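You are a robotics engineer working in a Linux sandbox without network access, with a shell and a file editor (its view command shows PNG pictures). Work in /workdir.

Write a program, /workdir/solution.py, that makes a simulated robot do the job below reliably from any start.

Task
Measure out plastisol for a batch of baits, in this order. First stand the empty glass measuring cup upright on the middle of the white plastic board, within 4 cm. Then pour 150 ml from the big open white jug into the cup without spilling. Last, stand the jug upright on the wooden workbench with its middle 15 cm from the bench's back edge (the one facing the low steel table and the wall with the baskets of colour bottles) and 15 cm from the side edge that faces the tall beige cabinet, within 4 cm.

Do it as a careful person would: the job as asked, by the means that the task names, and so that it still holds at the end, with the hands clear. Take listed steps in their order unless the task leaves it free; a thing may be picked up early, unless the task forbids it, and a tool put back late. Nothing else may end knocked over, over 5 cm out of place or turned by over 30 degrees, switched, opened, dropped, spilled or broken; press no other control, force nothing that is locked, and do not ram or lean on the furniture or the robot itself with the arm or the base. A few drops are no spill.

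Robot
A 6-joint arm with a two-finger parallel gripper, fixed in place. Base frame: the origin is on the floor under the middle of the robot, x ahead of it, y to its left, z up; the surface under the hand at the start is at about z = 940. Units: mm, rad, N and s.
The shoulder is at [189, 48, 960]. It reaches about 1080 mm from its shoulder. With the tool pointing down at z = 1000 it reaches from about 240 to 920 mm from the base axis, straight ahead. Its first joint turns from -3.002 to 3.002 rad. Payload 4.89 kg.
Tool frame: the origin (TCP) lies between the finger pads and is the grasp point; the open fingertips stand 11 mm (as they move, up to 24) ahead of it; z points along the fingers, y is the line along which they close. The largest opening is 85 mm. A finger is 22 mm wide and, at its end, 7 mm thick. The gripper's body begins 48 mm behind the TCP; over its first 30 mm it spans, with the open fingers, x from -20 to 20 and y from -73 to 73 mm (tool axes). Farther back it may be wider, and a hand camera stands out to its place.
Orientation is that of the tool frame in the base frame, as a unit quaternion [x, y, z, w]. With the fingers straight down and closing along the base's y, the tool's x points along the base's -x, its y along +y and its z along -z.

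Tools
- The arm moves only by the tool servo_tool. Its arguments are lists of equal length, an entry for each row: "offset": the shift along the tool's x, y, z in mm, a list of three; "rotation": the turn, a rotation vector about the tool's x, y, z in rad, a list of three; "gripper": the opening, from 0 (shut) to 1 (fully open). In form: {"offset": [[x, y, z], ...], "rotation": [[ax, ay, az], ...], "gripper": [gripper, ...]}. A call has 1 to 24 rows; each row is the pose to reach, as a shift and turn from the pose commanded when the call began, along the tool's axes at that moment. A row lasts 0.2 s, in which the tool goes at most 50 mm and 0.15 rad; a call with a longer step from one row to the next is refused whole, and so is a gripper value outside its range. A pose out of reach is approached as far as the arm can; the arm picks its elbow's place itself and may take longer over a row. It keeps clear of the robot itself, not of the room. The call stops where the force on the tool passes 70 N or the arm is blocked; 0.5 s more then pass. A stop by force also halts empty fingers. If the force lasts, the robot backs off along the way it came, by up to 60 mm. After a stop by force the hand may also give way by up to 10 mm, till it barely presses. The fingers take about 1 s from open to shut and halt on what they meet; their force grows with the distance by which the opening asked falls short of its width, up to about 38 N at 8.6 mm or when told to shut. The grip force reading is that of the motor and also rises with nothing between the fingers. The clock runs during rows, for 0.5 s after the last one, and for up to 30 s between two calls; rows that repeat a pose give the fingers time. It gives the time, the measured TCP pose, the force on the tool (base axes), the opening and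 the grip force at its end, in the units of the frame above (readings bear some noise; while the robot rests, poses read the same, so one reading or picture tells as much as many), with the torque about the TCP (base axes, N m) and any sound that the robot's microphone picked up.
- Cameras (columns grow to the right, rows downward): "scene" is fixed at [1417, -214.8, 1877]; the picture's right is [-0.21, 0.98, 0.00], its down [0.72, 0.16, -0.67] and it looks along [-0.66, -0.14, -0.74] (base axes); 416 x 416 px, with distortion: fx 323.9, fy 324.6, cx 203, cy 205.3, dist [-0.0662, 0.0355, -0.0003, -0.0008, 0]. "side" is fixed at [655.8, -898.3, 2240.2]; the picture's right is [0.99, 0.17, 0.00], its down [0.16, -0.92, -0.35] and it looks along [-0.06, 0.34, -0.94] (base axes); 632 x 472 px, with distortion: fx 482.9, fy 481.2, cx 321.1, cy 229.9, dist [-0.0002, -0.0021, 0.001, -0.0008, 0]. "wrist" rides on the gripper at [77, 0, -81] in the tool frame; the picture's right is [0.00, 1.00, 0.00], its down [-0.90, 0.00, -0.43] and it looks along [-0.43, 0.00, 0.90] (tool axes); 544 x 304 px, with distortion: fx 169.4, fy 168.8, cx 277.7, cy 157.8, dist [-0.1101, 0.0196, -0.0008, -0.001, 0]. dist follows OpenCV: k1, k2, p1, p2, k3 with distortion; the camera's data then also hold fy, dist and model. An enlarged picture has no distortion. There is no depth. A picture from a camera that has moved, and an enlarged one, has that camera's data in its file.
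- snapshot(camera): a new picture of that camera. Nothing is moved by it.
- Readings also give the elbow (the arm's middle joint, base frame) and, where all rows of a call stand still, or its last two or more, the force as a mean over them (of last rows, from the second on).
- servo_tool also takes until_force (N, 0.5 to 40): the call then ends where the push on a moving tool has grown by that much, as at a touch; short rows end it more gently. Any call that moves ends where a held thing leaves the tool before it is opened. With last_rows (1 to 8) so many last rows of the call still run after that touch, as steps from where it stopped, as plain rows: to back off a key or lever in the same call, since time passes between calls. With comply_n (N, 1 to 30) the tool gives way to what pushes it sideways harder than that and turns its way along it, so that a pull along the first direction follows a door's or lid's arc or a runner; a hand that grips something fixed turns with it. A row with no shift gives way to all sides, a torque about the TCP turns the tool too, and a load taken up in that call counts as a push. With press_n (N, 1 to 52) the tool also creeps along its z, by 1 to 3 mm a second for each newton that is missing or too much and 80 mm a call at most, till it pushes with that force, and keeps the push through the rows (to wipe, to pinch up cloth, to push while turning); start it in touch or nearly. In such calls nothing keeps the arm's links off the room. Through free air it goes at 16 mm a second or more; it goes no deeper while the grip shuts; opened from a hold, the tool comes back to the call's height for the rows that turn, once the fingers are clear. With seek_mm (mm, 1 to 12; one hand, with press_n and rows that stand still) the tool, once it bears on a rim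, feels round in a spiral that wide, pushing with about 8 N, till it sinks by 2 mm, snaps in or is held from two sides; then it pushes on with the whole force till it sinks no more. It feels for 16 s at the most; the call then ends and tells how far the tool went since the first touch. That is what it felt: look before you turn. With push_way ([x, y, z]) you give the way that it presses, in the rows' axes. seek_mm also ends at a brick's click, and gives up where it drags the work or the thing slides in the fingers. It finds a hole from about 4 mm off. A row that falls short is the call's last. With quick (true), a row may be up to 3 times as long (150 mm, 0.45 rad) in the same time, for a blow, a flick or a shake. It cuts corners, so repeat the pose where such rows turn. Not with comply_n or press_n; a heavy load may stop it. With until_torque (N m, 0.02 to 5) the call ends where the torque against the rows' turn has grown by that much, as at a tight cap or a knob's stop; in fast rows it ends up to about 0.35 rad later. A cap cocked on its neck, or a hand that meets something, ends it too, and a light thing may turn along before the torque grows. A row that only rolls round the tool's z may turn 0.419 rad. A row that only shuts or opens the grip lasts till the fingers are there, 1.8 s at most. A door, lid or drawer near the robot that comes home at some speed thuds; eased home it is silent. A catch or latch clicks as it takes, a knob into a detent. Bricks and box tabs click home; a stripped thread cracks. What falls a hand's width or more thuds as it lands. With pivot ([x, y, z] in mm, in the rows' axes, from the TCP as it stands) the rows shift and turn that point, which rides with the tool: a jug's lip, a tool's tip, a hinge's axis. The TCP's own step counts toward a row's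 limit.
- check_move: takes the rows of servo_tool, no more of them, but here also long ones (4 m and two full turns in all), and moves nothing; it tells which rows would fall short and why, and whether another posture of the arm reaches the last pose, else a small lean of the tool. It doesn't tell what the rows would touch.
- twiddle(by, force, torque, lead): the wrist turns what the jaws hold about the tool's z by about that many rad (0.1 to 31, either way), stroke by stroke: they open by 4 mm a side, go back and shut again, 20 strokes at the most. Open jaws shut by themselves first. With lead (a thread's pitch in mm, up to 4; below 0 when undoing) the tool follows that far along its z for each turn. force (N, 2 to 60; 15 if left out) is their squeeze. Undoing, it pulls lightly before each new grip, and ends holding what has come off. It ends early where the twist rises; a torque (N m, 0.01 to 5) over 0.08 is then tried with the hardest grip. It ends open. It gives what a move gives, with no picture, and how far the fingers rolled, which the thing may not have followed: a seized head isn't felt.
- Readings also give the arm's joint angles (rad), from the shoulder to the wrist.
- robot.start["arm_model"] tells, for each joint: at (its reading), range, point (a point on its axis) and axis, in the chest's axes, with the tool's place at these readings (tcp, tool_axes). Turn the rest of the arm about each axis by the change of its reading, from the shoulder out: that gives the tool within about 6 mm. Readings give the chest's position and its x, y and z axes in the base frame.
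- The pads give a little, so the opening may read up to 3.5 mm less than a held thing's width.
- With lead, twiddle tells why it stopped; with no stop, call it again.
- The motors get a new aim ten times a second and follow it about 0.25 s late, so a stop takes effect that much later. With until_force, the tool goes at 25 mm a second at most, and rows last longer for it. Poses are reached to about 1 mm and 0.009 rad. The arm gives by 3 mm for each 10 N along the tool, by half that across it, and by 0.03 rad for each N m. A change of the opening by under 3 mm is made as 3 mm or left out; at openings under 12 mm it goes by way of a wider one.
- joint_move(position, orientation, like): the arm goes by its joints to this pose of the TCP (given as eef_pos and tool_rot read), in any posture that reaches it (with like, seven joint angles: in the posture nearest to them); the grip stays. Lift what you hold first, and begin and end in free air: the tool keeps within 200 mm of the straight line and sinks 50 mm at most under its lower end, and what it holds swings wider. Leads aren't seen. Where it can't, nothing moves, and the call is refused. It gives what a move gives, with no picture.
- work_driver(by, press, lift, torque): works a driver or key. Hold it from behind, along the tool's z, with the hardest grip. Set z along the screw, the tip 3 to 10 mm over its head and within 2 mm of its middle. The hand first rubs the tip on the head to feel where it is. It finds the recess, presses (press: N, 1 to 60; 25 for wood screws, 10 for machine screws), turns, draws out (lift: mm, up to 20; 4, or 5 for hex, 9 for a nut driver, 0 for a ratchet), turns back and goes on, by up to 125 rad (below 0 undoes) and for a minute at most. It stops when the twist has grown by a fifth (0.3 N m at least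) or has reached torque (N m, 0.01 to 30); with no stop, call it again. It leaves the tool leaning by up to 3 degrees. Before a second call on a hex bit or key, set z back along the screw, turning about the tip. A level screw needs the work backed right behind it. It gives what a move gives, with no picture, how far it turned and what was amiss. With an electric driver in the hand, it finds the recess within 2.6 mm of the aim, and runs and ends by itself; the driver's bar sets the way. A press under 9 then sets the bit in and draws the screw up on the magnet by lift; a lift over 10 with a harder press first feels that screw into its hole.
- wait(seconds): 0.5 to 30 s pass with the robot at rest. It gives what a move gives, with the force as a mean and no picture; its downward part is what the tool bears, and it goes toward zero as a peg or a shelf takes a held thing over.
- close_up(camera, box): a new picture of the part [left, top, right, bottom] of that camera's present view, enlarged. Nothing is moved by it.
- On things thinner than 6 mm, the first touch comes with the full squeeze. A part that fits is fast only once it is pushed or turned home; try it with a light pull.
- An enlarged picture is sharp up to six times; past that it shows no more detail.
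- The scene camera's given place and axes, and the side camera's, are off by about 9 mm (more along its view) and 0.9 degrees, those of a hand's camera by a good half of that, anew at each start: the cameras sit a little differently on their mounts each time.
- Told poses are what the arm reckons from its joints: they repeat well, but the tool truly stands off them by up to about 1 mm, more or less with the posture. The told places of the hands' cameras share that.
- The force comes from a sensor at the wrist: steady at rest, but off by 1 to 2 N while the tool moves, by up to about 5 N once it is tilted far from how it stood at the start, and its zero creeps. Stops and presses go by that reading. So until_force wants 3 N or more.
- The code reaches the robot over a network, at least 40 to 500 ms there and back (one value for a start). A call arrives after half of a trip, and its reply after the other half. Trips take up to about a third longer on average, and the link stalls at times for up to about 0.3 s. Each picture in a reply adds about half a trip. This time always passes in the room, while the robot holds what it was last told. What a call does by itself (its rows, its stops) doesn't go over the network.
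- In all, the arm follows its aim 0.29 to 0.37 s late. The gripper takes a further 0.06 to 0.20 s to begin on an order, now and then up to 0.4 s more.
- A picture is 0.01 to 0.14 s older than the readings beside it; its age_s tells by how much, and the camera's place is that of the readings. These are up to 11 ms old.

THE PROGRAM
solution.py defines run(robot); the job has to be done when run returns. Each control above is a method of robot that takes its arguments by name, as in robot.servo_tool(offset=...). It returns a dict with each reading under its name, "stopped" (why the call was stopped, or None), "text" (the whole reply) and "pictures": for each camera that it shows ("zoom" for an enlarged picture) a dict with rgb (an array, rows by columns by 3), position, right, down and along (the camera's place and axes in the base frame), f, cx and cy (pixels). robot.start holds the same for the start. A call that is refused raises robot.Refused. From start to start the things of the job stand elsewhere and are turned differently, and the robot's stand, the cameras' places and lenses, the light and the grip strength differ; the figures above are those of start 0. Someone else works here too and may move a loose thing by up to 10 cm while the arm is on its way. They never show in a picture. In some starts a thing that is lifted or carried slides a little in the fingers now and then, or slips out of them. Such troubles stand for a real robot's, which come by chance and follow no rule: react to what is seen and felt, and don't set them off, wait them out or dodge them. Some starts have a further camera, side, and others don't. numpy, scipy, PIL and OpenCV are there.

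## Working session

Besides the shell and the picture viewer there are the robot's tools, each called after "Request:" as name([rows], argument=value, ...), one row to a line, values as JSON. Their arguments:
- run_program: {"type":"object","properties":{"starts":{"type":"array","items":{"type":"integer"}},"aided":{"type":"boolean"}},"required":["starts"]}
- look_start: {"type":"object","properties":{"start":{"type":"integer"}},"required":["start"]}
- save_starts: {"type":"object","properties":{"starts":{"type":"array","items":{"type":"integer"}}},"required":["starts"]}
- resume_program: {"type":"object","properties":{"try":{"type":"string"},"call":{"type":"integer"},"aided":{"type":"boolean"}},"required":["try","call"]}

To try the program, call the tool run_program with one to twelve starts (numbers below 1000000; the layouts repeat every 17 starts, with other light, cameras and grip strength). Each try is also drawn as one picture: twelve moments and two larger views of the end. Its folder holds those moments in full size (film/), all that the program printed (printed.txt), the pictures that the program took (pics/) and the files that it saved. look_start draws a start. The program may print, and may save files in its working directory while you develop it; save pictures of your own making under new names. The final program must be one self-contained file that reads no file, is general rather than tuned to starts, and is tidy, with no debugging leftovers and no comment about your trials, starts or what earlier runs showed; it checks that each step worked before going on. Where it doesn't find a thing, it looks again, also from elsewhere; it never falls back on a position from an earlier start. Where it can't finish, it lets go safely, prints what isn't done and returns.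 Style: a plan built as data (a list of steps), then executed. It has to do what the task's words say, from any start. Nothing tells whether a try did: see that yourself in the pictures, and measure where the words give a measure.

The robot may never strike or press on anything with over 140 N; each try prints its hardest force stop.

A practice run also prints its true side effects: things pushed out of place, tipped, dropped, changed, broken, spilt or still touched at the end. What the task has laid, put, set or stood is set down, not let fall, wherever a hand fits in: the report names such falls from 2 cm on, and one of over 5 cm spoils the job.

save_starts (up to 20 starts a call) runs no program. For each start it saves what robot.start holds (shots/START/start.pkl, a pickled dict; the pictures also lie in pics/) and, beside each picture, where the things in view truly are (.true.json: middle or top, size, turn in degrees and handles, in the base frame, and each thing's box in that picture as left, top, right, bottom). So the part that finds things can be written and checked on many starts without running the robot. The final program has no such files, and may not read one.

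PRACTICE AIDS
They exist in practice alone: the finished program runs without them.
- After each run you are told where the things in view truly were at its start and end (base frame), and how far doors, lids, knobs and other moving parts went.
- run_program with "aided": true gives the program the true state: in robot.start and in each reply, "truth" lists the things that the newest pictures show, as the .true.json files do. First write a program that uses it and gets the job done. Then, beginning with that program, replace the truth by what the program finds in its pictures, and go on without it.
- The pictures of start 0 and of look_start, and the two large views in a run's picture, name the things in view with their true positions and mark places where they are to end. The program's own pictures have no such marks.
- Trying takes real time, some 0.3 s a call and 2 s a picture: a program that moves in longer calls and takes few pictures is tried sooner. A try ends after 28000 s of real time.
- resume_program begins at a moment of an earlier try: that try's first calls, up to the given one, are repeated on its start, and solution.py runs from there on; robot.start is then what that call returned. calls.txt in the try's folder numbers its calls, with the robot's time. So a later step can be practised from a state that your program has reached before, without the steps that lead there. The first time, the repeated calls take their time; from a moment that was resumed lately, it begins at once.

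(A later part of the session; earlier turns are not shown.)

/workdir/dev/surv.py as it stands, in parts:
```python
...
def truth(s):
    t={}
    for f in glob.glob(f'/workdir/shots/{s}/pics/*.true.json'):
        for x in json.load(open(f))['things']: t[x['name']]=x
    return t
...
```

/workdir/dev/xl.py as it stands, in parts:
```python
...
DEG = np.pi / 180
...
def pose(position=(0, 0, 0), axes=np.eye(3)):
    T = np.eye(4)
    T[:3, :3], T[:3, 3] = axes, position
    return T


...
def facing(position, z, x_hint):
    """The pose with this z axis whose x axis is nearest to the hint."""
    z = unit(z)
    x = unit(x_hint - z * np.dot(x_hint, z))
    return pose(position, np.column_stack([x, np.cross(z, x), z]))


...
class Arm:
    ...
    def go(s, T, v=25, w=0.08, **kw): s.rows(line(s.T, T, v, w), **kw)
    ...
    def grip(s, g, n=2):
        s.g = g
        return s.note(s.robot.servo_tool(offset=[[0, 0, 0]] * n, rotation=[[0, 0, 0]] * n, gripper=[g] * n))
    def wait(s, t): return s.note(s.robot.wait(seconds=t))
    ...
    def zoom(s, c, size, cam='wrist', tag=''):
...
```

```bash
cd /workdir; ls; ls dev src runs; cat src/10_geometry.py; cat src/20_arm.py
```

```text
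dev
mk.sh
mont.py
pics
runs
shots
solution.py
src
start0
tab.py
v
dev:
an14.py
an8.py
base.py
e1.py
e10.py
e2.py
e3.py
e4.py
e5.py
e6.py
e7.py
e8.py
e9.py
fit8.py
fit9.py
kin.py
lib.py
lim.pkl
lim2.pkl
plot.py
prof.py
sheet.py
surv.py
x.py
xl.py

runs:
002_start6
003_start15
003_start8
004_start15
005_start11
005_start12
005_start9
006_start8
007_start10
007_start8
008_start6
009_start6
010_start6
011_start6
012_start10
012_start6
013_start6
014_start10
015_start11
015_start5
016_start10
017_start9
018_start11
018_start5
019_start3

src:
10_geometry.py
20_arm.py
import cv2
import numpy as np
from scipy import ndimage, optimize
from scipy.spatial.transform import Rotation

X, Y, Z = np.eye(3)
DEG = np.pi / 180


class Trouble(Exception):
    """A step did not work."""


# ---------------------------------------------------------------- poses (4 x 4, mm)

def unit(v):
    v = np.asarray(v, float)
    return v / np.linalg.norm(v, axis=-1, keepdims=True)


def heading(angle):
    return np.stack([np.cos(angle), np.sin(angle), np.zeros_like(angle, float)], -1)


def wrap(angle):
    return (angle + np.pi) % (2 * np.pi) - np.pi


def pose(position=(0, 0, 0), axes=np.eye(3)):
    T = np.eye(4)
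    T[:3, :3], T[:3, 3] = axes, position
    return T


def turn(axis, angle):
    return pose(axes=Rotation.from_rotvec(unit(axis) * angle).as_matrix())


def facing(position, z, x_hint):
    """The pose with this z axis whose x axis is nearest to the hint."""
    z = unit(z)
    x = unit(x_hint - z * np.dot(x_hint, z))
    return pose(position, np.column_stack([x, np.cross(z, x), z]))


def standing(position, yaw):
    return pose(position) @ turn(Z, yaw)


def inverse(T):
    return pose(-T[:3, :3].T @ T[:3, 3], T[:3, :3].T)


def apply(T, points):
    return np.asarray(points, float) @ T[:3, :3].T + T[:3, 3]


def rotvec(T):
    return Rotation.from_matrix(T[:3, :3]).as_rotvec()


def twist(shift, vector):
    return pose(shift, Rotation.from_rotvec(vector).as_matrix())


def yaw_of(T):
    return np.arctan2(T[1, 0], T[0, 0])


def tilt_of(T):
    return np.arccos(np.clip(T[2, 2], -1, 1))


def gap(A, B):
    """Distance and angle between two poses."""
    D = inverse(A) @ B
    return np.linalg.norm(D[:3, 3]), np.linalg.norm(rotvec(D))


def line(A, B, mm, rad):
    """Poses from A (left out) straight to B, no farther apart than mm and rad."""
    D = inverse(A) @ B
    distance, angle = gap(A, B)
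    count = max(1, int(np.ceil(max(distance / mm, angle / rad))))
    return [A @ twist(D[:3, 3] * k / count, rotvec(D) * k / count) for k in range(1, count + 1)]


# ---------------------------------------------------------------- the arm

SHOULDER = np.array([60.0, 0.0, 960.0])
UPPER_ARM, FOREARM, WRIST_OFFSET, WRIST_LINK, HAND_LENGTH = 425.0, 392.0, 134.0, 100.0, 242.0
JOINT_LOW = np.array([-2.0, -0.9, 0.12, -1.10, -2.55, -2.98])
JOINT_HIGH = np.array([0.5, 1.7, 2.6, 4.70, 2.55, 2.98])
FULL_OPENING = 85.0
CAMERA_ON_TOOL = facing([77, 0, -81], [-0.43, 0, 0.903], X)


def arm_points(q):
    """Sideways axis, elbow, first wrist joint and tool pose for joint angles (..., 6)."""
    q = np.asarray(q, float)
    out, side = heading(q[..., 0]), heading(q[..., 0] + np.pi / 2)

    def lean(angle):
        return np.sin(angle)[..., None] * out + np.cos(angle)[..., None] * Z

    pitch = q[..., 1] + q[..., 2] - q[..., 3]
    elbow = SHOULDER + UPPER_ARM * lean(q[..., 1])
    wrist = elbow + FOREARM * lean(q[..., 1] + q[..., 2])
    link = lean(pitch + np.pi / 2)
    z = np.cos(q[..., 4:5]) * side - np.sin(q[..., 4:5]) * lean(pitch)
    x = -np.cos(q[..., 5:6]) * link - np.sin(q[..., 5:6]) * np.cross(z, link)
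    tool = np.zeros(q.shape[:-1] + (4, 4))
    tcp = wrist + WRIST_OFFSET * side + WRIST_LINK * link + HAND_LENGTH * z
    tool[..., :3, :] = np.stack([x, np.cross(z, x), z, tcp], -1)
    tool[..., 3, 3] = 1
    return side, elbow, wrist, tool


def tool_pose(q):
    return arm_points(q)[3]


def joints_for(tool, flip):
    """Joint angles for tool poses (..., 4, 4) with the wrist bent either way; NaN out of reach."""
    tool = np.asarray(tool)
    x, z = tool[..., :3, 0], tool[..., :3, 2]
    centre = tool[..., :3, 3] - HAND_LENGTH * z - SHOULDER
    with np.errstate(invalid="ignore", divide="ignore"):
        base = (np.arctan2(centre[..., 1], centre[..., 0])
                - np.arcsin(WRIST_OFFSET / np.hypot(centre[..., 0], centre[..., 1])))
        out, side = heading(base), heading(base + np.pi / 2)
        bend = flip * np.arccos(np.clip((z * side).sum(-1), -1, 1))
        link = np.cross(z, side) / np.sin(bend)[..., None]
        pitch = np.arctan2(-link[..., 2], (link * out).sum(-1))
        wrist = centre - WRIST_LINK * link
        ahead, up = (wrist * out).sum(-1), wrist[..., 2]
        elbow = np.arccos((ahead ** 2 + up ** 2 - UPPER_ARM ** 2 - FOREARM ** 2)
                          / (2 * UPPER_ARM * FOREARM))
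        shoulder = (np.arctan2(ahead, up)
                    - np.arctan2(FOREARM * np.sin(elbow), UPPER_ARM + FOREARM * np.cos(elbow)))
        nod = wrap(shoulder + elbow - pitch - 1.8) + 1.8
        roll = np.arctan2((np.cross(x, link) * z).sum(-1), -(link * x).sum(-1))
    return np.stack([base, shoulder, elbow, nod, bend, roll], -1)


def hand_balls(opening):
    """The gripper and its camera as balls (x, y, z, radius) in the tool frame."""
    half = opening / 2
    finger = [(0, half + 4, 8, 12), (0, half + 10, -15, 16), (0, 35 + half / 2, -48, 22),
              (0, 40, -78, 26)]
    body = [(0, 0, -90, 42), (0, 0, -130, 45), (77, 0, -92, 32), (45, 0, -120, 26),
            (0, 0, -185, 46), (0, 0, -242, 60)]
    return np.array(finger + [(x, -y, z, r) for x, y, z, r in finger] + body, float)


def between(a, b, count):
    return a[:, None] + (b - a)[:, None] * np.linspace(0, 1, count)[:, None]


def box_distance(points, low, high):
    outside = np.maximum(np.subtract(low, points), points - np.asarray(high))
    return np.linalg.norm(np.maximum(outside, 0), axis=-1) + np.minimum(outside.max(-1), 0)


def segment_distance(points, a, b):
    a, way = a[:, None], (b - a)[:, None]
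    share = np.clip(((points - a) * way).sum(-1) / (way * way).sum(-1), 0, 1)
    return np.linalg.norm(points - a - share[..., None] * way, axis=-1)


class Space:
    """Tells how much room the arm has, and finds ways for it.

    boxes: (low, high) corners; posts: (x, y, radius, top); load: balls in the tool frame.
    """

    def __init__(self, boxes, posts, opening, load=()):
        self.boxes, self.posts = boxes, posts
        self.balls = np.vstack([np.reshape(load, (-1, 4)), hand_balls(opening)])

    def room(self, q):
        """The least free distance (mm) in each of these postures; below 0 where one is barred."""
        q = np.atleast_2d(q)
        reachable = np.isfinite(q).all(1)
        q = np.nan_to_num(q)
        side, elbow, wrist, tool = arm_points(q)
        upper = (SHOULDER + 138 * side, elbow + 138 * side)
        forearm = between(elbow, wrist, 9)
        hand = np.einsum("nij,kj->nki", tool[:, :3, :3], self.balls[:, :3]) + tool[:, None, :3, 3]
        points = np.concatenate([between(*upper, 7), forearm,
                                 between(wrist, wrist + WRIST_OFFSET * side, 3), hand], 1)
        radii = np.r_[80, [60] * 5, 80, 68, [48] * 8, 62, 48, 62, self.balls[:, 3]]
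        free = [box_distance(points, *box) - radii for box in self.boxes]
        for x, y, radius, top in self.posts:
            aside = np.hypot(points[..., 0] - x, points[..., 1] - y) - radius
            free.append(np.hypot(np.maximum(aside, 0), np.maximum(points[..., 2] - top, 0)) - radii)
        # The robot's own mast, head, stand and links.
        mast = ([-163, -97, 0], [-163, -97, 1500])
        head = ([-110, -118, 1490], [-40, -22, 1540])
        stand = ([-170, -200, 0], [170, 170, 830])
        outer, outer_radii = hand[:, :-2], self.balls[:-2, 3]
        free += [box_distance(forearm, *mast) - 170, box_distance(forearm, *head) - 97,
                 box_distance(hand, *mast) - 125 - self.balls[:, 3],
                 box_distance(hand, *head) - 60 - self.balls[:, 3],
                 box_distance(hand, *stand) - self.balls[:, 3],
                 box_distance(hand, SHOULDER - 200 * Z, SHOULDER) - 100 - self.balls[:, 3],
                 segment_distance(outer, elbow, wrist) - 72 - outer_radii,
                 segment_distance(hand, *upper) - 90 - self.balls[:, 3],
                 300 * (q - JOINT_LOW), 300 * (JOINT_HIGH - q)]
        return np.where(reachable, np.concatenate(free, 1).min(1), -999.0)

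    def way(self, start, goal, margin=20.0, seed=0):
        """Postures that lead from start to goal by straight joint moves, or None."""
        ends = np.array([start, goal])
        slack = np.minimum(self.room(ends) - 2, margin)

        def clear(a, b):
            q = np.linspace(a, b, 2 + int(np.abs(b - a).max() / 0.04))
            near = np.abs(q[:, None] - ends).max(-1)
            return (self.room(q) >= np.minimum((slack + 25 * near).min(1), margin)).all()

        if clear(start, goal):
            return [goal]
        rng = np.random.default_rng(seed)
        trees = [[[start]], [[goal]]]
        for attempt in range(2500):
            spread = 0.25 + attempt / 600
            via = (start + (goal - start) * rng.uniform(0, 1, 6)
                   + rng.normal(0, spread, 6) * [0.5, 0.5, 0.7, 1, 1, 1])
            if self.room(via)[0] < margin:
                continue
            joined = []
            for tree in trees:
                nearest = sorted(tree, key=lambda path: np.abs(path[-1] - via).sum())[:3]
                branch = next((path for path in nearest if clear(path[-1], via)), None)
                if branch:
                    tree.append(branch + [via])
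                    joined.append(branch)
            if len(joined) == 2:
                path, short = joined[0] + [via] + joined[1][::-1], []
                while len(path) > 1:
                    far = next((k for k in range(len(path) - 1, 1, -1) if clear(path[0], path[k])), 1)
                    path = path[far:]
                    short.append(path[0])
                return short
        return None
```

```bash
cd /workdir; cat dev/x.py; cat mk.sh; cat dev/sheet.py; cat dev/surv.py; cat dev/lib.py
```

```text
import pickle
def project(pic, P):
    P = np.atleast_2d(P) - pic['position']
    z = P @ pic['along']; x = P @ pic['right'] / z; y = P @ pic['down'] / z
    if pic.get('dist') is not None:
        k1, k2, p1, p2, k3 = pic['dist']; r2 = x * x + y * y
        k = 1 + r2 * (k1 + r2 * (k2 + r2 * k3))
        x, y = x * k + 2 * p1 * x * y + p2 * (r2 + 2 * x * x), y * k + p1 * (r2 + 2 * y * y) + 2 * p2 * x * y
    return np.stack([pic['cx'] + pic['f'] * x, pic['cy'] + pic.get('fy', pic['f']) * y], -1)
JUG, CUP = 'plastisol jug', 'measuring cup'
def true_jug(t):
    T = t[JUG]; y = T['yaw'] * DEG; return standing(np.r_[T['centre'][:2], T['foot_top_z'][0]] + 2 * heading(y), y)
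def true_cup(t):
    T = t[CUP]; y = T['yaw'] * DEG; return standing(np.r_[T['centre'][:2], T['foot_top_z'][0]] + 12 * heading(y), y)
def true_space(t, opening=85, jug=True, cup=True, load=()):
    b = t['workbench top']['top']; ex, ey = b[0] - 490, b[1] + 380
    boxes = [([ex, -1400, 0], [2000, ey, 952]), ([ex + 60, -1400, 0], [2000, ey - 330, 1020]), ([-2000, -1000, 0], [ex - 485, ey, 2500])]
    posts = []
    if jug: J = true_jug(t)[:3, 3]; posts += [(J[0], J[1], 77, 1120), (J[0], J[1], 65, 1205), (J[0], J[1], 22, 1228)]
    if cup: C = true_cup(t)[:3, 3]; posts += [(C[0], C[1], 65, C[2] + 116)]
    return Space(boxes, posts, opening, load)
class Arm:
    def __init__(s, robot):
        s.robot = robot; s.r = robot.start; s.g = min(1, robot.start['opening'] / 85); s.pics = []; s.truth = {}; s.note(s.r); s.cams = dict(robot.start['pictures']); s.log = []
    def note(s, r):
        if 'eef_pos' in r: s.r = r
        for x in r.get('truth') or []: s.truth[x['name']] = x
        return r
    @property
    def T(s): return pose(s.r['eef_pos'], Rotation.from_quat(s.r['tool_rot']).as_matrix())
    @property
    def q(s): return np.delete(np.array(s.r['joint angles']), 2)
    def rows(s, poses, **kw):
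        for i in range(0, len(poses), 24):
            D = [inverse(s.T) @ P for P in poses[i:i + 24]]
            r = s.note(s.robot.servo_tool(offset=[d[:3, 3].tolist() for d in D], rotation=[rotvec(d).tolist() for d in D], gripper=[s.g] * len(D), **kw))
            if r['stopped']: print('STOP', r['stopped'][:70]); break
            if 'out of reach' in r['text']: raise Trouble([l for l in r['text'].split('\n') if 'out of reach' in l], s.q)
    def go(s, T, v=25, w=0.08, **kw): s.rows(line(s.T, T, v, w), **kw)
    def jm(s, q):
        T = tool_pose(q)
        r = s.note(s.robot.joint_move(position=T[:3, 3].tolist(), orientation=Rotation.from_matrix(T[:3, :3]).as_quat().tolist(), like=np.insert(q, 2, 0).tolist()))
        if r['stopped']: raise Trouble(r['stopped'])
    def to(s, T, flip=None, **kw):
        sp = true_space(s.truth, s.g * 85, **kw)
        Q = [joints_for(T, f) for f in ((1, -1) if flip is None else (flip,))]
        q = max(Q, key=lambda q: min(sp.room(q)[0], 15) + (q[4] * s.q[4] > 0))
        if sp.room(q)[0] < -15: raise Trouble('barred', Q, sp.room(np.array(Q)))
        w = sp.way(s.q, q)
        for b in w:
            a = s.q; n = int(np.ceil(np.abs(b - a).max() / 0.9))
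            for k in range(1, n + 1): s.jm(a + (b - a) * k / n)
    def grip(s, g, n=2):
        s.g = g
        return s.note(s.robot.servo_tool(offset=[[0, 0, 0]] * n, rotation=[[0, 0, 0]] * n, gripper=[g] * n))
    def wait(s, t): return s.note(s.robot.wait(seconds=t))
    def snap(s, cam='wrist', tag=''):
        r = s.note(s.robot.snapshot(camera=cam)); s.cams[cam] = r['pictures'][cam]
        s.pics.append(dict(r['pictures'][cam], tag=tag, T=s.T, truth=dict(s.truth))); return s.pics[-1]
    def zoom(s, c, size, cam='wrist', tag=''):
        if cam not in s.cams: s.snap(cam); s.pics.pop()
        pic = dict(s.cams[cam])
        if cam == 'wrist':
            C = s.T @ CAMERA_ON_TOOL; pic.update(position=C[:3, 3], along=C[:3, 2], right=C[:3, 1], down=-C[:3, 0])
        H, W = pic['rgb'].shape[:2]
        u = project(pic, c)[0]; h = size / np.linalg.norm(c - pic['position']) * pic['f']
        try: r = s.note(s.robot.close_up(camera=cam, box=[int(b) for b in (max(0,u[0]-h), max(0,u[1]-h), min(W,u[0]+h), min(H,u[1]+h))]))
        except s.robot.Refused as e: print('refused', e); return
        s.pics.append(dict(r['pictures']['zoom'], tag=tag, cam=cam, T=s.T, truth=dict(s.truth))); return s.pics[-1]
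    def rep(s, tag, t=1, name=JUG, pr=True):
        r = s.wait(t); T = s.truth[name]
        s.log.append(dict(tag=tag, t=r['time'], T=s.T, F=r['mean force'], M=r['wrist_torque'], truth=dict(s.truth), text=r['text']))
        if pr: print(tag, r['mean force'][2], r['wrist_torque'], r['opening'], r['gripper_force'], apply(inverse(s.T), [T['centre'], T['handles'][0]]).round().astype(int).tolist(), T['tilt'])
    def save(s):
        pickle.dump(s.pics, open('mypics.pkl', 'wb')); pickle.dump(s.log, open('log.pkl', 'wb'))
def run(robot):
    a = Arm(robot)
    try: main(a)
    except (Trouble, robot.Refused) as e: print('TROUBLE', repr(e))
    finally: a.save()
def hook(side, gam, al, s, h=224):
    c = np.array([-58.5 + (h - 224) * 0.287, 0, h]); t = unit([0.287, 0, 1]); m = np.cross(Y, t)
    z0 = np.sin(gam * DEG) * m + side * np.cos(gam * DEG) * Y
    z = np.cos(al * DEG) * z0 - np.sin(al * DEG) * t
    return facing(c - (24 - s) * z, z, t)
#!/bin/bash
cd /workdir; cat src/10_geometry.py src/20_arm.py dev/x.py > dev/xl.py; cat dev/xl.py dev/$1.py > solution.py
import pickle, cv2, numpy as np, sys, glob
def sheet(ims, out, nc=3, w=600):
    rows = []
    ims = [cv2.resize(np.ascontiguousarray(i), (w, int(i.shape[0] * w / i.shape[1])), interpolation=cv2.INTER_CUBIC if w > i.shape[1] else cv2.INTER_AREA) for i in ims]
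    for i in range(0, len(ims), nc):
        r = ims[i:i + nc]; h = max(x.shape[0] for x in r)
        row = np.zeros((h, w * nc, 3), np.uint8)
        for k, x in enumerate(r): row[:x.shape[0], k * w:(k + 1) * w] = x
        rows.append(row)
    cv2.imwrite(out, np.vstack(rows)[:, :, ::-1])
if __name__ == '__main__':
    nc, w = int(sys.argv[1]), int(sys.argv[2]); ims = []
    for d in sys.argv[3:]:
        if d.endswith('.png'): ims.append(cv2.imread(d)[:, :, ::-1])
        else: ims += [p['rgb'] for p in pickle.load(open(glob.glob(f'/workdir/runs/{d}*/mypics.pkl')[0], 'rb'))]
    sheet(ims, '/workdir/v/a.png', nc, w)
from lib import *; import json,glob
def truth(s):
    t={}
    for f in glob.glob(f'/workdir/shots/{s}/pics/*.true.json'):
        for x in json.load(open(f))['things']: t[x['name']]=x
    return t
def ok(p,R,flip=1):
    q=ik(p,R,flip)
    return q is not None and (q>LO+.05).all() and (q<HI-.05).all() and q[2]>.3 and .3<abs(q[4])<2.84 and clearance(q)>0
def grasp(al,cam):
    al=np.radians(al); z=np.array([np.cos(al),0,-np.sin(al)]); x=np.array([np.sin(al),0,np.cos(al)])*cam
    return np.array([-58,0,248.]),frame(z,x)
if __name__=='__main__':
  for s in range(17):
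    t=truth(s); T=t['plastisol jug']; Rj=turn(Z,np.radians(T['yaw'])); J=np.r_[T['centre'][:2],940]
    o=''
    for cam in (1,-1):
        for al in range(0,111,10):
            g,G=grasp(al,cam); p=J+Rj@g;R=Rj@G
            o+='#' if ok(p,R) and ok(p-45*R[:,2],R) and ok(p+30*Z,R) else '.'
        o+=' '
    print(s,T['yaw'],o)
  for B in ([680,-322],[780,-422]):
    for cam in (1,-1):
      for al in (30,45,60,75,90):
        o=''
        for az in range(-180,180,10):
            good=True
            for th in (90,105,120):
                Rj=turn(Z,np.radians(az))@turn([0,1,0],np.radians(th)); J=np.r_[B,1090]-Rj@[19,0,288]
                g,G=grasp(al,cam); good&=ok(J+Rj@g,Rj@G)
            o+='#' if good else '.'
        print(B,cam,al,o)
import numpy as np, cv2, pickle
from scipy.spatial.transform import Rotation as Rot

def unit(v):
    v = np.asarray(v, float); return v / np.linalg.norm(v)

def frame(z, xhint):
    z = unit(z); x = np.asarray(xhint, float); x = unit(x - z * (x @ z))
    return np.column_stack([x, np.cross(z, x), z])

def turn(axis, a):
    return Rot.from_rotvec(unit(axis) * a).as_matrix()

CAM_P = np.array([77., 0, -81]); CAM_T = np.arcsin(0.43)
def cam_pose(eye, target, up):
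    C = frame(np.asarray(target, float) - eye, up)   # x = picture up
    R = C @ turn([0, 1, 0], CAM_T)
    return np.asarray(eye, float) - R @ CAM_P, R

class Arm:
    def __init__(s, robot):
        s.robot = robot; s.r = robot.start; s.g = min(1, robot.start['opening'] / 85); s.pics = []
        s.truth = {}
        s.note(s.r)
    def note(s, r):
        if 'eef_pos' in r: s.r = r
        t = r.get('truth')
        if t:
            if isinstance(t, dict): t = t.get('things', [])
            for x in t: s.truth[x['name']] = x
        return r
    @property
    def p(s): return np.array(s.r['eef_pos'], float)
    @property
    def R(s): return Rot.from_quat(s.r['tool_rot']).as_matrix()
    def rows(s, poses, **kw):
        for i in range(0, len(poses), 24):
            ch = poses[i:i + 24]; p0, R0 = s.p, s.R
            r = s.robot.servo_tool(offset=[(R0.T @ (p - p0)).tolist() for p, R in ch],
                rotation=[Rot.from_matrix(R0.T @ R).as_rotvec().tolist() for p, R in ch], gripper=[s.g] * len(ch), **kw)
            s.note(r)
            if r['stopped']:
                print('STOP', r['stopped'][:70]); break
            if 'out of reach' in r['text']:
                print([l for l in r['text'].split('\n') if 'out of reach' in l]); break
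        return s.r
    def go(s, p, R=None, v=35, w=0.11, **kw):
        p = np.asarray(p, float); p0, R0 = s.p, s.R
        R = R0 if R is None else R
        rv = Rot.from_matrix(R0.T @ R).as_rotvec()
        n = max(1, int(np.ceil(max(np.linalg.norm(p - p0) / v, np.linalg.norm(rv) / w))))
        return s.rows([(p0 + (p - p0) * t, R0 @ Rot.from_rotvec(rv * t).as_matrix()) for t in np.arange(1, n + 1) / n], **kw)
    def grip(s, g, n=2):
        s.g = g
        return s.note(s.robot.servo_tool(offset=[[0, 0, 0]] * n, rotation=[[0, 0, 0]] * n, gripper=[g] * n))
    def snap(s, cam='wrist', tag=''):
        r = s.robot.snapshot(camera=cam); s.note(r)
        s.pics.append(dict(r['pictures'][cam], tag=tag, p=s.p, R=s.R, truth=dict(s.truth))); return s.pics[-1]
    def zoom(s, cam, box, tag=''):
        r = s.robot.close_up(camera=cam, box=[int(b) for b in box]); s.note(r)
        s.pics.append(dict(r['pictures']['zoom'], tag=tag, p=s.p, R=s.R, truth=dict(s.truth))); return s.pics[-1]
    def save(s):
        pickle.dump(s.pics, open('mypics.pkl', 'wb'))
    def show(s, tag=''):
        r = s.r
        print(tag, 't', r['time'], r['eef_pos'], 'F', r['contact_force'], 'T', r['wrist_torque'], 'op', r['opening'], r['gripper_force'], 'q', r['joint angles'])

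def project(pic, P):
    P = np.atleast_2d(P) - pic['position']
    z = P @ pic['along']; x = P @ pic['right'] / z; y = P @ pic['down'] / z
    if pic.get('dist') is not None:
        k1, k2, p1, p2, k3 = pic['dist']; r2 = x * x + y * y
        k = 1 + r2 * (k1 + r2 * (k2 + r2 * k3))
        x, y = x * k + 2 * p1 * x * y + p2 * (r2 + 2 * x * x), y * k + p1 * (r2 + 2 * y * y) + 2 * p2 * x * y
    return np.stack([pic['cx'] + pic['f'] * x, pic['cy'] + pic.get('fy', pic['f']) * y], -1)

def zoom_on(a, c, size, tag, cam='wrist'):
    pic = dict(a.robot.start['pictures'][cam]) if cam in a.robot.start['pictures'] else dict(a.snap(cam))
    a.robot.start['pictures'][cam] = pic
    pic = dict(pic)
    if cam == 'wrist':
        R = a.R; Cc = R @ turn([0,1,0], -CAM_T)
        pic.update(position=a.p + R @ CAM_P, along=Cc[:,2], right=Cc[:,1], down=-Cc[:,0])
    H, W = pic['rgb'].shape[:2]
    u = project(pic, c)[0]; h = size / np.linalg.norm(c - pic['position']) * pic['f']
    try:
        return a.zoom(cam, [max(0,u[0]-h), max(0,u[1]-h), min(W,u[0]+h), min(H,u[1]+h)], tag)
    except a.robot.Refused as e:
        print('refused', e)
B0 = np.array([60., 0, 960]); L1, L2, LAT, L5, L6 = 425., 392., 134., 100., 242.
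LO = np.array([-2.967, -1.658, 0.035, -1.152, -2.967, -3.054]); HI = np.array([2.967, 1.955, 2.862, 4.765, 2.967, 3.054])
Z = np.array([0, 0, 1.])
def ik(p, R, flip=1):
    z = R[:, 2]; W = p - L6 * z - B0; r = np.hypot(W[0], W[1])
    if r <= LAT: return None
    q1 = np.arctan2(W[1], W[0]) - np.arcsin(LAT / r)
    e = np.array([np.cos(q1), np.sin(q1), 0]); n = np.array([-e[1], e[0], 0])
    q5 = flip * np.arccos(np.clip(z @ n, -1, 1))
    d = -np.cross(n, z) / np.sin(q5); phi = np.arctan2(-d[2], d @ e)
    V = W - L5 * d; a, b = V @ e, V[2]
    c = (a * a + b * b - L1 ** 2 - L2 ** 2) / (2 * L1 * L2)
    if abs(c) > 1: return None
    q3 = np.arccos(c); q2 = np.arctan2(a, b) - np.arctan2(L2 * np.sin(q3), L1 + L2 * np.cos(q3))
    q4 = (q2 + q3 - phi + 1.335) % (2 * np.pi) - 1.335
    q6 = np.arctan2(np.cross(-d, R[:, 0]) @ z, -d @ R[:, 0])
    return np.array([q1, q2, q3, q4, q5, q6])
def like(q): return [float(x) for x in (q[0], q[1], 0, q[2], q[3], q[4], q[5])]
def fk(q):
    e = np.array([np.cos(q[0]), np.sin(q[0]), 0]); n = np.array([-e[1], e[0], 0])
    phi = q[1] + q[2] - q[3]; d = np.cos(phi) * e - np.sin(phi) * Z; u = np.sin(phi) * e + np.cos(phi) * Z
    el = B0 + L1 * (np.sin(q[1]) * e + np.cos(q[1]) * Z); w1 = el + L2 * (np.sin(q[1] + q[2]) * e + np.cos(q[1] + q[2]) * Z)
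    W = w1 + LAT * n + L5 * d; z = np.cos(q[4]) * n - np.sin(q[4]) * u
    return W + L6 * z, frame(z, turn(z, q[5]) @ -d)
def qof(a): return np.delete(np.array(a.r['joint angles']), 2)
def jgo(a, p, R):
    for _ in range(4):
        q0 = qof(a); q1 = ik(np.asarray(p, float), R, np.sign(q0[4]))
        if q1 is None: print('no ik'); return
        n = 2
        while True:
            P = [fk(q0 + (q1 - q0) * t) for t in np.linspace(0, 1, n + 1)]
            if all(np.linalg.norm(x[0] - y[0]) < 40 and Rot.from_matrix(x[1].T @ y[1]).magnitude() < 0.12 for x, y in zip(P, P[1:])): break
            n += 1
        a.rows(P[1:25])
        if np.linalg.norm(a.p - P[:25][-1][0]) > 10: print('SHORT'); return
        if n <= 24: return
def rays(pic, uv):
    uv = np.atleast_2d(np.asarray(uv, float))
    K = np.array([[pic['f'], 0, pic['cx']], [0, pic.get('fy', pic['f']), pic['cy']], [0, 0, 1]])
    d = pic.get('dist'); d = np.zeros(5) if d is None else np.asarray(d, float)
    xy = cv2.undistortPointsIter(uv[:, None], K, d, None, None, (3, 60, 1e-6))[:, 0]
    return xy[:, :1] * pic['right'] + xy[:, 1:] * pic['down'] + pic['along']
def ortho(pic, o, ex, ey, nx, ny):
    g = np.stack(np.meshgrid(np.arange(nx), np.arange(ny)), -1).reshape(-1, 2)
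    P = np.asarray(o, float) + g[:, :1] * np.asarray(ex, float) + g[:, 1:] * np.asarray(ey, float)
    uv = project(pic, P).astype(np.float32); uv[(P - pic['position']) @ pic['along'] <= 0] = -9
    return cv2.remap(pic['rgb'], uv.reshape(ny, nx, 2), None, cv2.INTER_LINEAR)
def clearance(q):
    e = np.array([np.cos(q[0]), np.sin(q[0]), 0])
    el = B0 + L1 * (np.sin(q[1]) * e + np.cos(q[1]) * Z); w1 = el + L2 * (np.sin(q[1] + q[2]) * e + np.cos(q[1] + q[2]) * Z)
    P = el + (w1 - el) * np.linspace(0, 1, 15)[:, None]
    pole = np.hypot(np.hypot(P[:, 0] + 163, P[:, 1] + 97), np.maximum(P[:, 2] - 1500, 0)) - 174
    head = np.linalg.norm(np.maximum(np.abs(P - [-75, -70, 1515]) - [35, 48, 25], 0), axis=1) - 99
    return min(pole.min(), head.min())
```

View /workdir/start0/pics/000_scene.png

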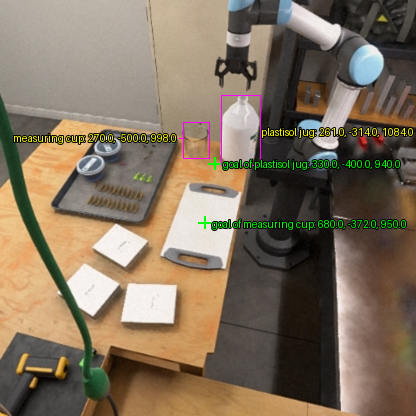

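```bash
cd /workdir; cat dev/e9.py; echo ------; cat dev/e10.py; echo -----; cat dev/e6.py; ls runs/018_start5 runs/018_start5/film runs/002_start6 runs/017_start9; python dev/sheet.py 3 544 017_start9; cat shots/0/pics/000_scene.true.json | head -c 2500
```

```text
def main(a):
    a.grip(0)
    B = np.array(a.truth['white board']['top'])
    T = facing(B + [-80, 0, 45], -Z, -X); a.to(T); f0 = a.wait(1)['mean force'][2]
    a.go(pose([0, 0, -35]) @ T, v=1.5, until_force=5); print('tip', a.T[2, 3] - 950, a.wait(1)['mean force'][2] - f0, a.T[2, 3] - 950); a.go(pose([0, 0, 30]) @ T)
    first = True
    wall = lambda h: np.interp(h, [185, 202, 220, 238, 255], [50, 45, 36.5, 29, 22])
    for r, y, h, al in [(wall(h), y, h, 24) for y, h in ((18, 236), (18, 222), (18, 208), (28, 208), (18, 198), (-18, 222))] + [(66.5, 0, 226, 16), (72.5, 0, 202, 14), (74, 0, 150, 10)]:
        J = true_jug(a.truth); G = facing([-r, y, h], [np.cos(al * DEG), 0, -np.sin(al * DEG)], Z)
        (a.to if first else a.go)(J @ G @ pose([0, 0, -62 if y else -40])); first = False
        f0 = np.array(a.wait(1)['mean force'])
        a.go(J @ G @ pose([0, 0, -19]), v=3); f = a.wait(2)['mean force'] - f0
        H = np.array(a.truth[JUG]['handles'][0]); J2 = true_jug(a.truth); J2[:3, 3] += H - apply(J2, [-58, 0, 226])
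        print(round(r), y, h, (inverse(J2 @ G) @ a.T)[:3, 3].round(1), (f @ a.T[:3, :3]).round(1), a.truth[JUG]['tilt'])
        a.go(J @ G @ pose([0, 0, -62 if y else -40]), v=8); a.wait(1)
------
def main(a):
    J = true_jug(a.truth); G = hook(1, 35, 25, 17)
    a.grip(0.28)
    a.to(J @ G @ pose([0, 0, -45])); a.rep('pre'); a.zoom(apply(J, [-40, 0, 230]), 70)
    a.go(J @ G, v=5); a.rep('at'); a.grip(0); a.rep('shut'); a.zoom(apply(J, [-40, 0, 230]), 70)
    a.go(pose([0, 0, 50]) @ J @ G, v=10); a.rep('up')
    for th in (30, 50, 60, 70, 80, 90, 80, 0):
        P = pose([60 + th, -th * .7, 50]) @ J @ pose([-58, 0, 224]) @ turn(Y, th * DEG) @ pose([58, 0, -224])
        a.go(P @ G, w=0.04, v=10); a.rep(th, 10 if th == 80 else 2)
        if th == 90: a.zoom(apply(P, [-40, 0, 230]), 70); a.zoom(a.T[:3, 3], 150, 'scene')
-----
def hv(a): return np.array([np.cos(a), np.sin(a), 0])
def run(robot):
    a = Arm(robot); log = []
    def rep(tag, s=1, name='plastisol jug', pr=True):
        r = a.note(robot.wait(seconds=s)); T = a.truth[name]
        log.append((tag, r['time'], a.p, a.R, r['mean force'], r['wrist_torque'], qof(a), dict(a.truth), r['text']))
        if pr: print(tag, r['time'], r['mean force'], r['wrist_torque'], r['opening'], T['centre'], T['tilt'], T['yaw'])
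    cup = 'measuring cup'
    T = a.truth[cup]; cy = np.radians(T['yaw']); C = np.r_[T['centre'][:2], 1056] + 12 * hv(cy)
    B = np.array(a.truth['white board']['top'])
    def rimpose(C, b):
        o = hv(b); z = unit(-Z - 0.09 * o); R = frame(z, np.cross(o, Z))
        return C + 52 * o + 12 * z, R
    a.go([a.p[0], a.p[1], max(a.p[2], 1290)])
    p, R = rimpose(C, cy - np.radians(110))
    a.g = 0.45
    jgo(a, [p[0], p[1], 1290], R); a.go(p - 40 * R[:, 2], R); a.go(p, R, v=10); rep('at', name=cup); a.grip(0); rep('shut', name=cup)
    a.go(p + 50 * Z, R, v=10); rep('up', name=cup); a.snap()
    p2, R2 = rimpose(B + 116 * Z, np.radians(-180))
    a.go(p + [250, 0, 50], R); jgo(a, p2 + 30 * Z, R2); rep('over', name=cup)
    a.go(p2 - 5 * Z, R2, v=4, until_force=5); rep('down', name=cup); a.grip(0.4); a.go(a.p - 60 * a.R[:, 2]); rep('off', name=cup)
    T = a.truth[cup]; cy = np.radians(T['yaw']); C = np.r_[T['centre'][:2], 1066] + 12 * hv(cy)
    T = a.truth['plastisol jug']; yaw = np.radians(T['yaw']); J = np.r_[T['centre'][:2], 940] + 2 * hv(yaw)
    al = np.radians(38); G = frame([np.cos(al), 0, -np.sin(al)], Z); g = np.array([-56.5, 0, 238]) - 10 * G[:, 2]
    Rj = turn(Z, yaw); p, R = J + Rj @ g, Rj @ G
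    a.g = 0.6
    jgo(a, [560, -340, 1300], a.R); jgo(a, p - 50 * R[:, 2] + 90 * Z, R); a.go(p - 50 * R[:, 2], R); rep('pre'); a.snap()
    a.go(p, R, v=10); rep('at'); a.grip(0); rep('shut'); a.go(p + 40 * Z, R, v=10); rep('up'); a.snap()
    def lip(L, az, th):
        Rj = turn(Z, np.radians(az)) @ turn([0, 1, 0], np.radians(th))
        return np.asarray(L) + Rj @ (g - [19, 0, 288]), Rj @ G
    AZ = 130
    for L, az, th in [([500, -380, 1290], 30, 0), ([560, -420, 1290], 90, 10), ([620, -420, 1260], 110, 50), (C + [0, 0, 110], AZ, 80)]:
        jgo(a, *lip(L, az, th)); rep('th%d' % th)
    L = C + 20 * Z - 10 * hv(np.radians(AZ))
    a.go(*lip(L + 20 * Z, AZ, 88), v=10, w=0.03); rep('th88'); a.snap()
    F = []
    for th in np.arange(90, 122, 2.):
        a.go(*lip(L + max(0, 100 - th) * Z, AZ, th), w=0.02)
        for k in range(8): rep('p%.1f' % th, 0.5 if k < 5 else 2, pr=False)
        F.append(log[-1][4][2]); print(th, a.truth['plastisol jug']['tilt'], [l[4][2] for l in log[-8:]])
        if th > 99 and th % 4 == 0: zoom_on(a, C, 80, th); zoom_on(a, C - 40 * Z, 130, th, 'scene')
    a.go(*lip(L + 20 * Z, AZ, 88), w=0.04); rep('back'); print(a.truth[cup])
    a.save(); pickle.dump(log, open('log.pkl', 'wb'))
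runs/002_start6:
calls.txt
film
film.png
mypics.pkl
pics
printed.txt
solution.py

runs/017_start9:
calls.txt
film
film.png
log.pkl
mypics.pkl
pics
printed.txt
solution.py

runs/018_start5:
calls.txt
film
film.png
log.pkl
mypics.pkl
pics
printed.txt
solution.py

runs/018_start5/film:
00_0s.png
01_6s.png
02_18s.png
03_24s.png
04_29s.png
05_34s.png
06_48s.png
07_59s.png
08_64s.png
09_77s.png
10_89s.png
11_89s.png
{"time_s": 0.0, "things": [{"name": "measuring cup", "centre": [270.0, -500.0, 998.0], "size": [154.0, 111.0, 116.0], "yaw": 0.0, "tilt": 0, "foot_top_z": [940.0, 1056.0], "handles": [[201.0, -500.0, 1012.0]], "box": [183, 122, 209, 158]}, {"name": "white board", "top": [680.0, -372.0, 950.0], "size": [260.0, 190.0], "yaw": 0.0}, {"name": "plastisol jug", "centre": [261.0, -314.0, 1084.0], "size": [153.0, 149.0, 288.0], "yaw": 4.0, "tilt": 0, "foot_top_z": [940.0, 1228.0], "handles": [[205.0, -318.0, 1166.0]], "box": [221, 95, 260, 165]}, {"name": "workbench top", "top": [670.0, -630.0, 940.0], "size": [940.0, 700.0], "yaw": 0.0}]}
```

View /workdir/v/a.png

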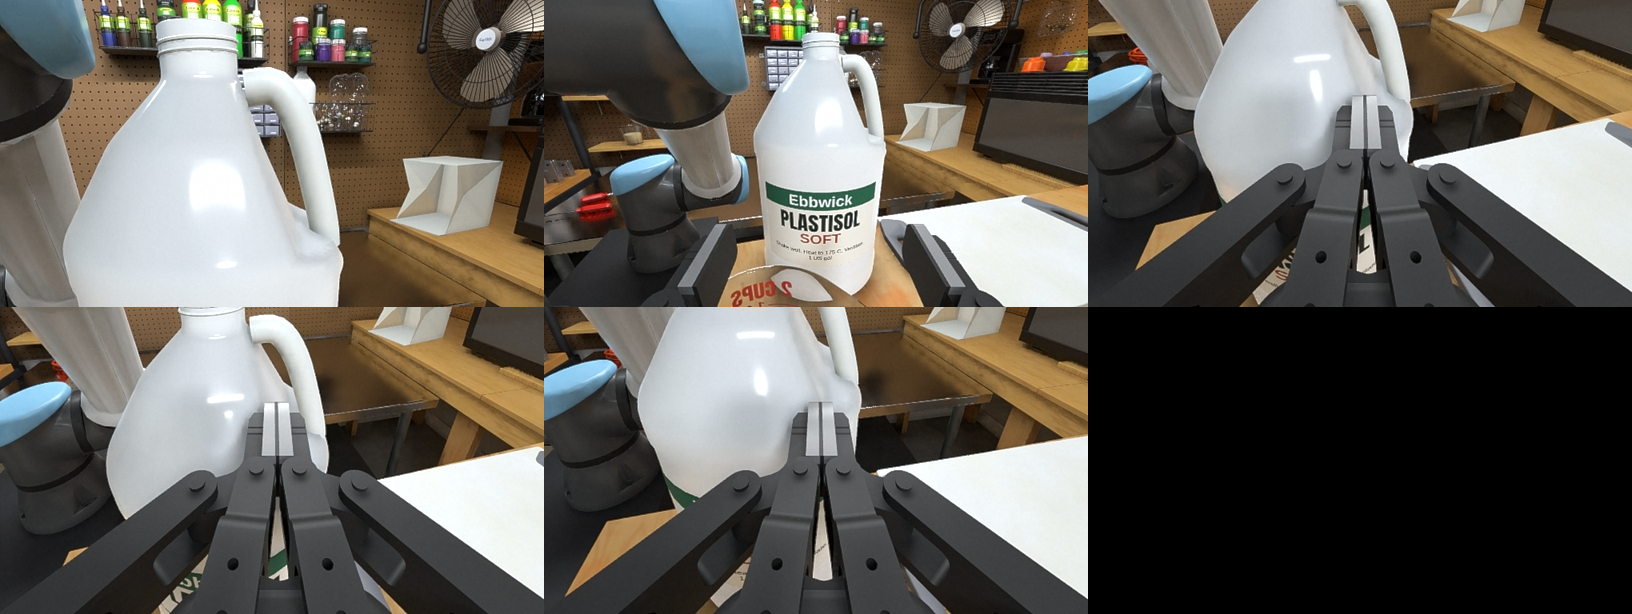

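```bash
cd /workdir; cat > dev/e11.py <<'E'
def main(a):
    a.grip(20 / 85); op = a.r['opening']; print(op)
    B = np.array(a.truth['white board']['top']) + [-60, 0, 0]
    first = True
    for gam in (90, 70, 50, 40, 30, 24, 18):
        g = gam * DEG; z = np.cos(g) * X - np.sin(g) * Z
        h = 24 * np.sin(g) + (op / 2 + 7) * np.cos(g)
        T = facing(B + (h + 20) * Z, z, Y); (a.to if first else a.go)(T); first = False
        f0 = a.wait(1)['mean force'][2]
        a.go(pose([0, 0, -26]) @ T, v=1.2, until_force=4); f = a.wait(1)['mean force'][2] - f0
        print(gam, 'excess', round(a.T[2, 3] - 950 - h, 1), round(f, 1), a.r['opening'], a.r['wrist_torque']); a.go(T)
        if gam == 30: a.zoom(a.T[:3, 3], 45); a.zoom(a.T[:3, 3], 90, 'scene')
E
./mk.sh e11
```

```text
(no output)
```

Request:
run_program(starts=[3], aided=true)

```text
start 3: the program ran to its end; ended at 72 s after 39 calls; force stops 0; side effects: cup is still touched; picture: runs/020_start3/film.png
truly, at the start (base frame, mm): measuring cup middle [370.0, -550.0, 998.0], turned 0.0 degrees; white board top [780.0, -422.0, 950.0], turned 0.0 degrees; plastisol jug middle [394.0, -376.0, 1084.0], turned 7.0 degrees; workbench top top [770.0, -680.0, 940.0], turned 0.0 degrees
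truly, at the end (base frame, mm): measuring cup middle [369.0, -556.0, 998.0], turned 1.0 degrees; white board top [780.0, -422.0, 950.0], turned 0.0 degrees; plastisol jug middle [153.0, -315.0, 144.0], turned 127.0 degrees; workbench top top [770.0, -680.0, 940.0], turned 0.0 degrees; plastic board middle [780.0, -422.0, 945.0], turned 0.0 degrees; olive grub middle [708.0, -693.0, 949.0], turned 3.0 degrees; olive grub middle [774.0, -688.0, 949.0], turned 3.0 degrees; olive grub middle [706.0, -712.0, 949.0], turned 2.0 degrees; olive grub middle [774.0, -707.0, 949.0], turned 0.0 degrees; lime stonefly middle [610.0, -695.0, 948.0]; olive grub middle [707.0, -732.0, 949.0], turned 4.0 degrees; olive grub middle [774.0, -727.0, 949.0], turned 3.0 degrees; lime stonefly middle [607.0, -726.0, 948.0]; olive grub middle [773.0, -747.0, 949.0], turned 1.0 degrees; olive grub middle [703.0, -752.0, 949.0], turned 1.0 degrees; mould top middle [960.0, -675.0, 963.0], turned -18.0 degrees
20.1
STOP stopped in row 20: the force on the tool changed by as much as was ask
90 excess 1.5 0.3 20.1 [0.03, -0.04, 0.01]
STOP stopped in row 12: the arm was blocked (forearm on something outside);
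70 excess 20.7 0.3 20.1 [-0.05, 0.0, -0.02]
STOP stopped in row 20: the force on the tool changed by as much as was ask
50 excess 0.4 1.0 20.1 [0.02, 0.22, 0.04]
STOP stopped in row 21: the force on the tool changed by as much as was ask
40 excess 0.9 1.3 20.1 [0.0, 0.26, 0.03]
STOP stopped in row 19: the force on the tool changed by as much as was ask
30 excess 2.2 1.9 20.1 [0.0, 0.34, 0.09]
STOP stopped in row 16: the arm was blocked (forearm on something outside);
24 excess 15.3 -0.1 20.1 [0.01, 0.4, 0.1]
STOP stopped in row 2: the arm was blocked (forearm on something outside); 
STOP stopped in row 7: the arm was blocked (forearm on something outside); 
18 excess 48.8 -0.3 20.1 [0.04, 0.41, 0.11]
STOP stopped in row 2: the arm was blocked (forearm on something outside);
```

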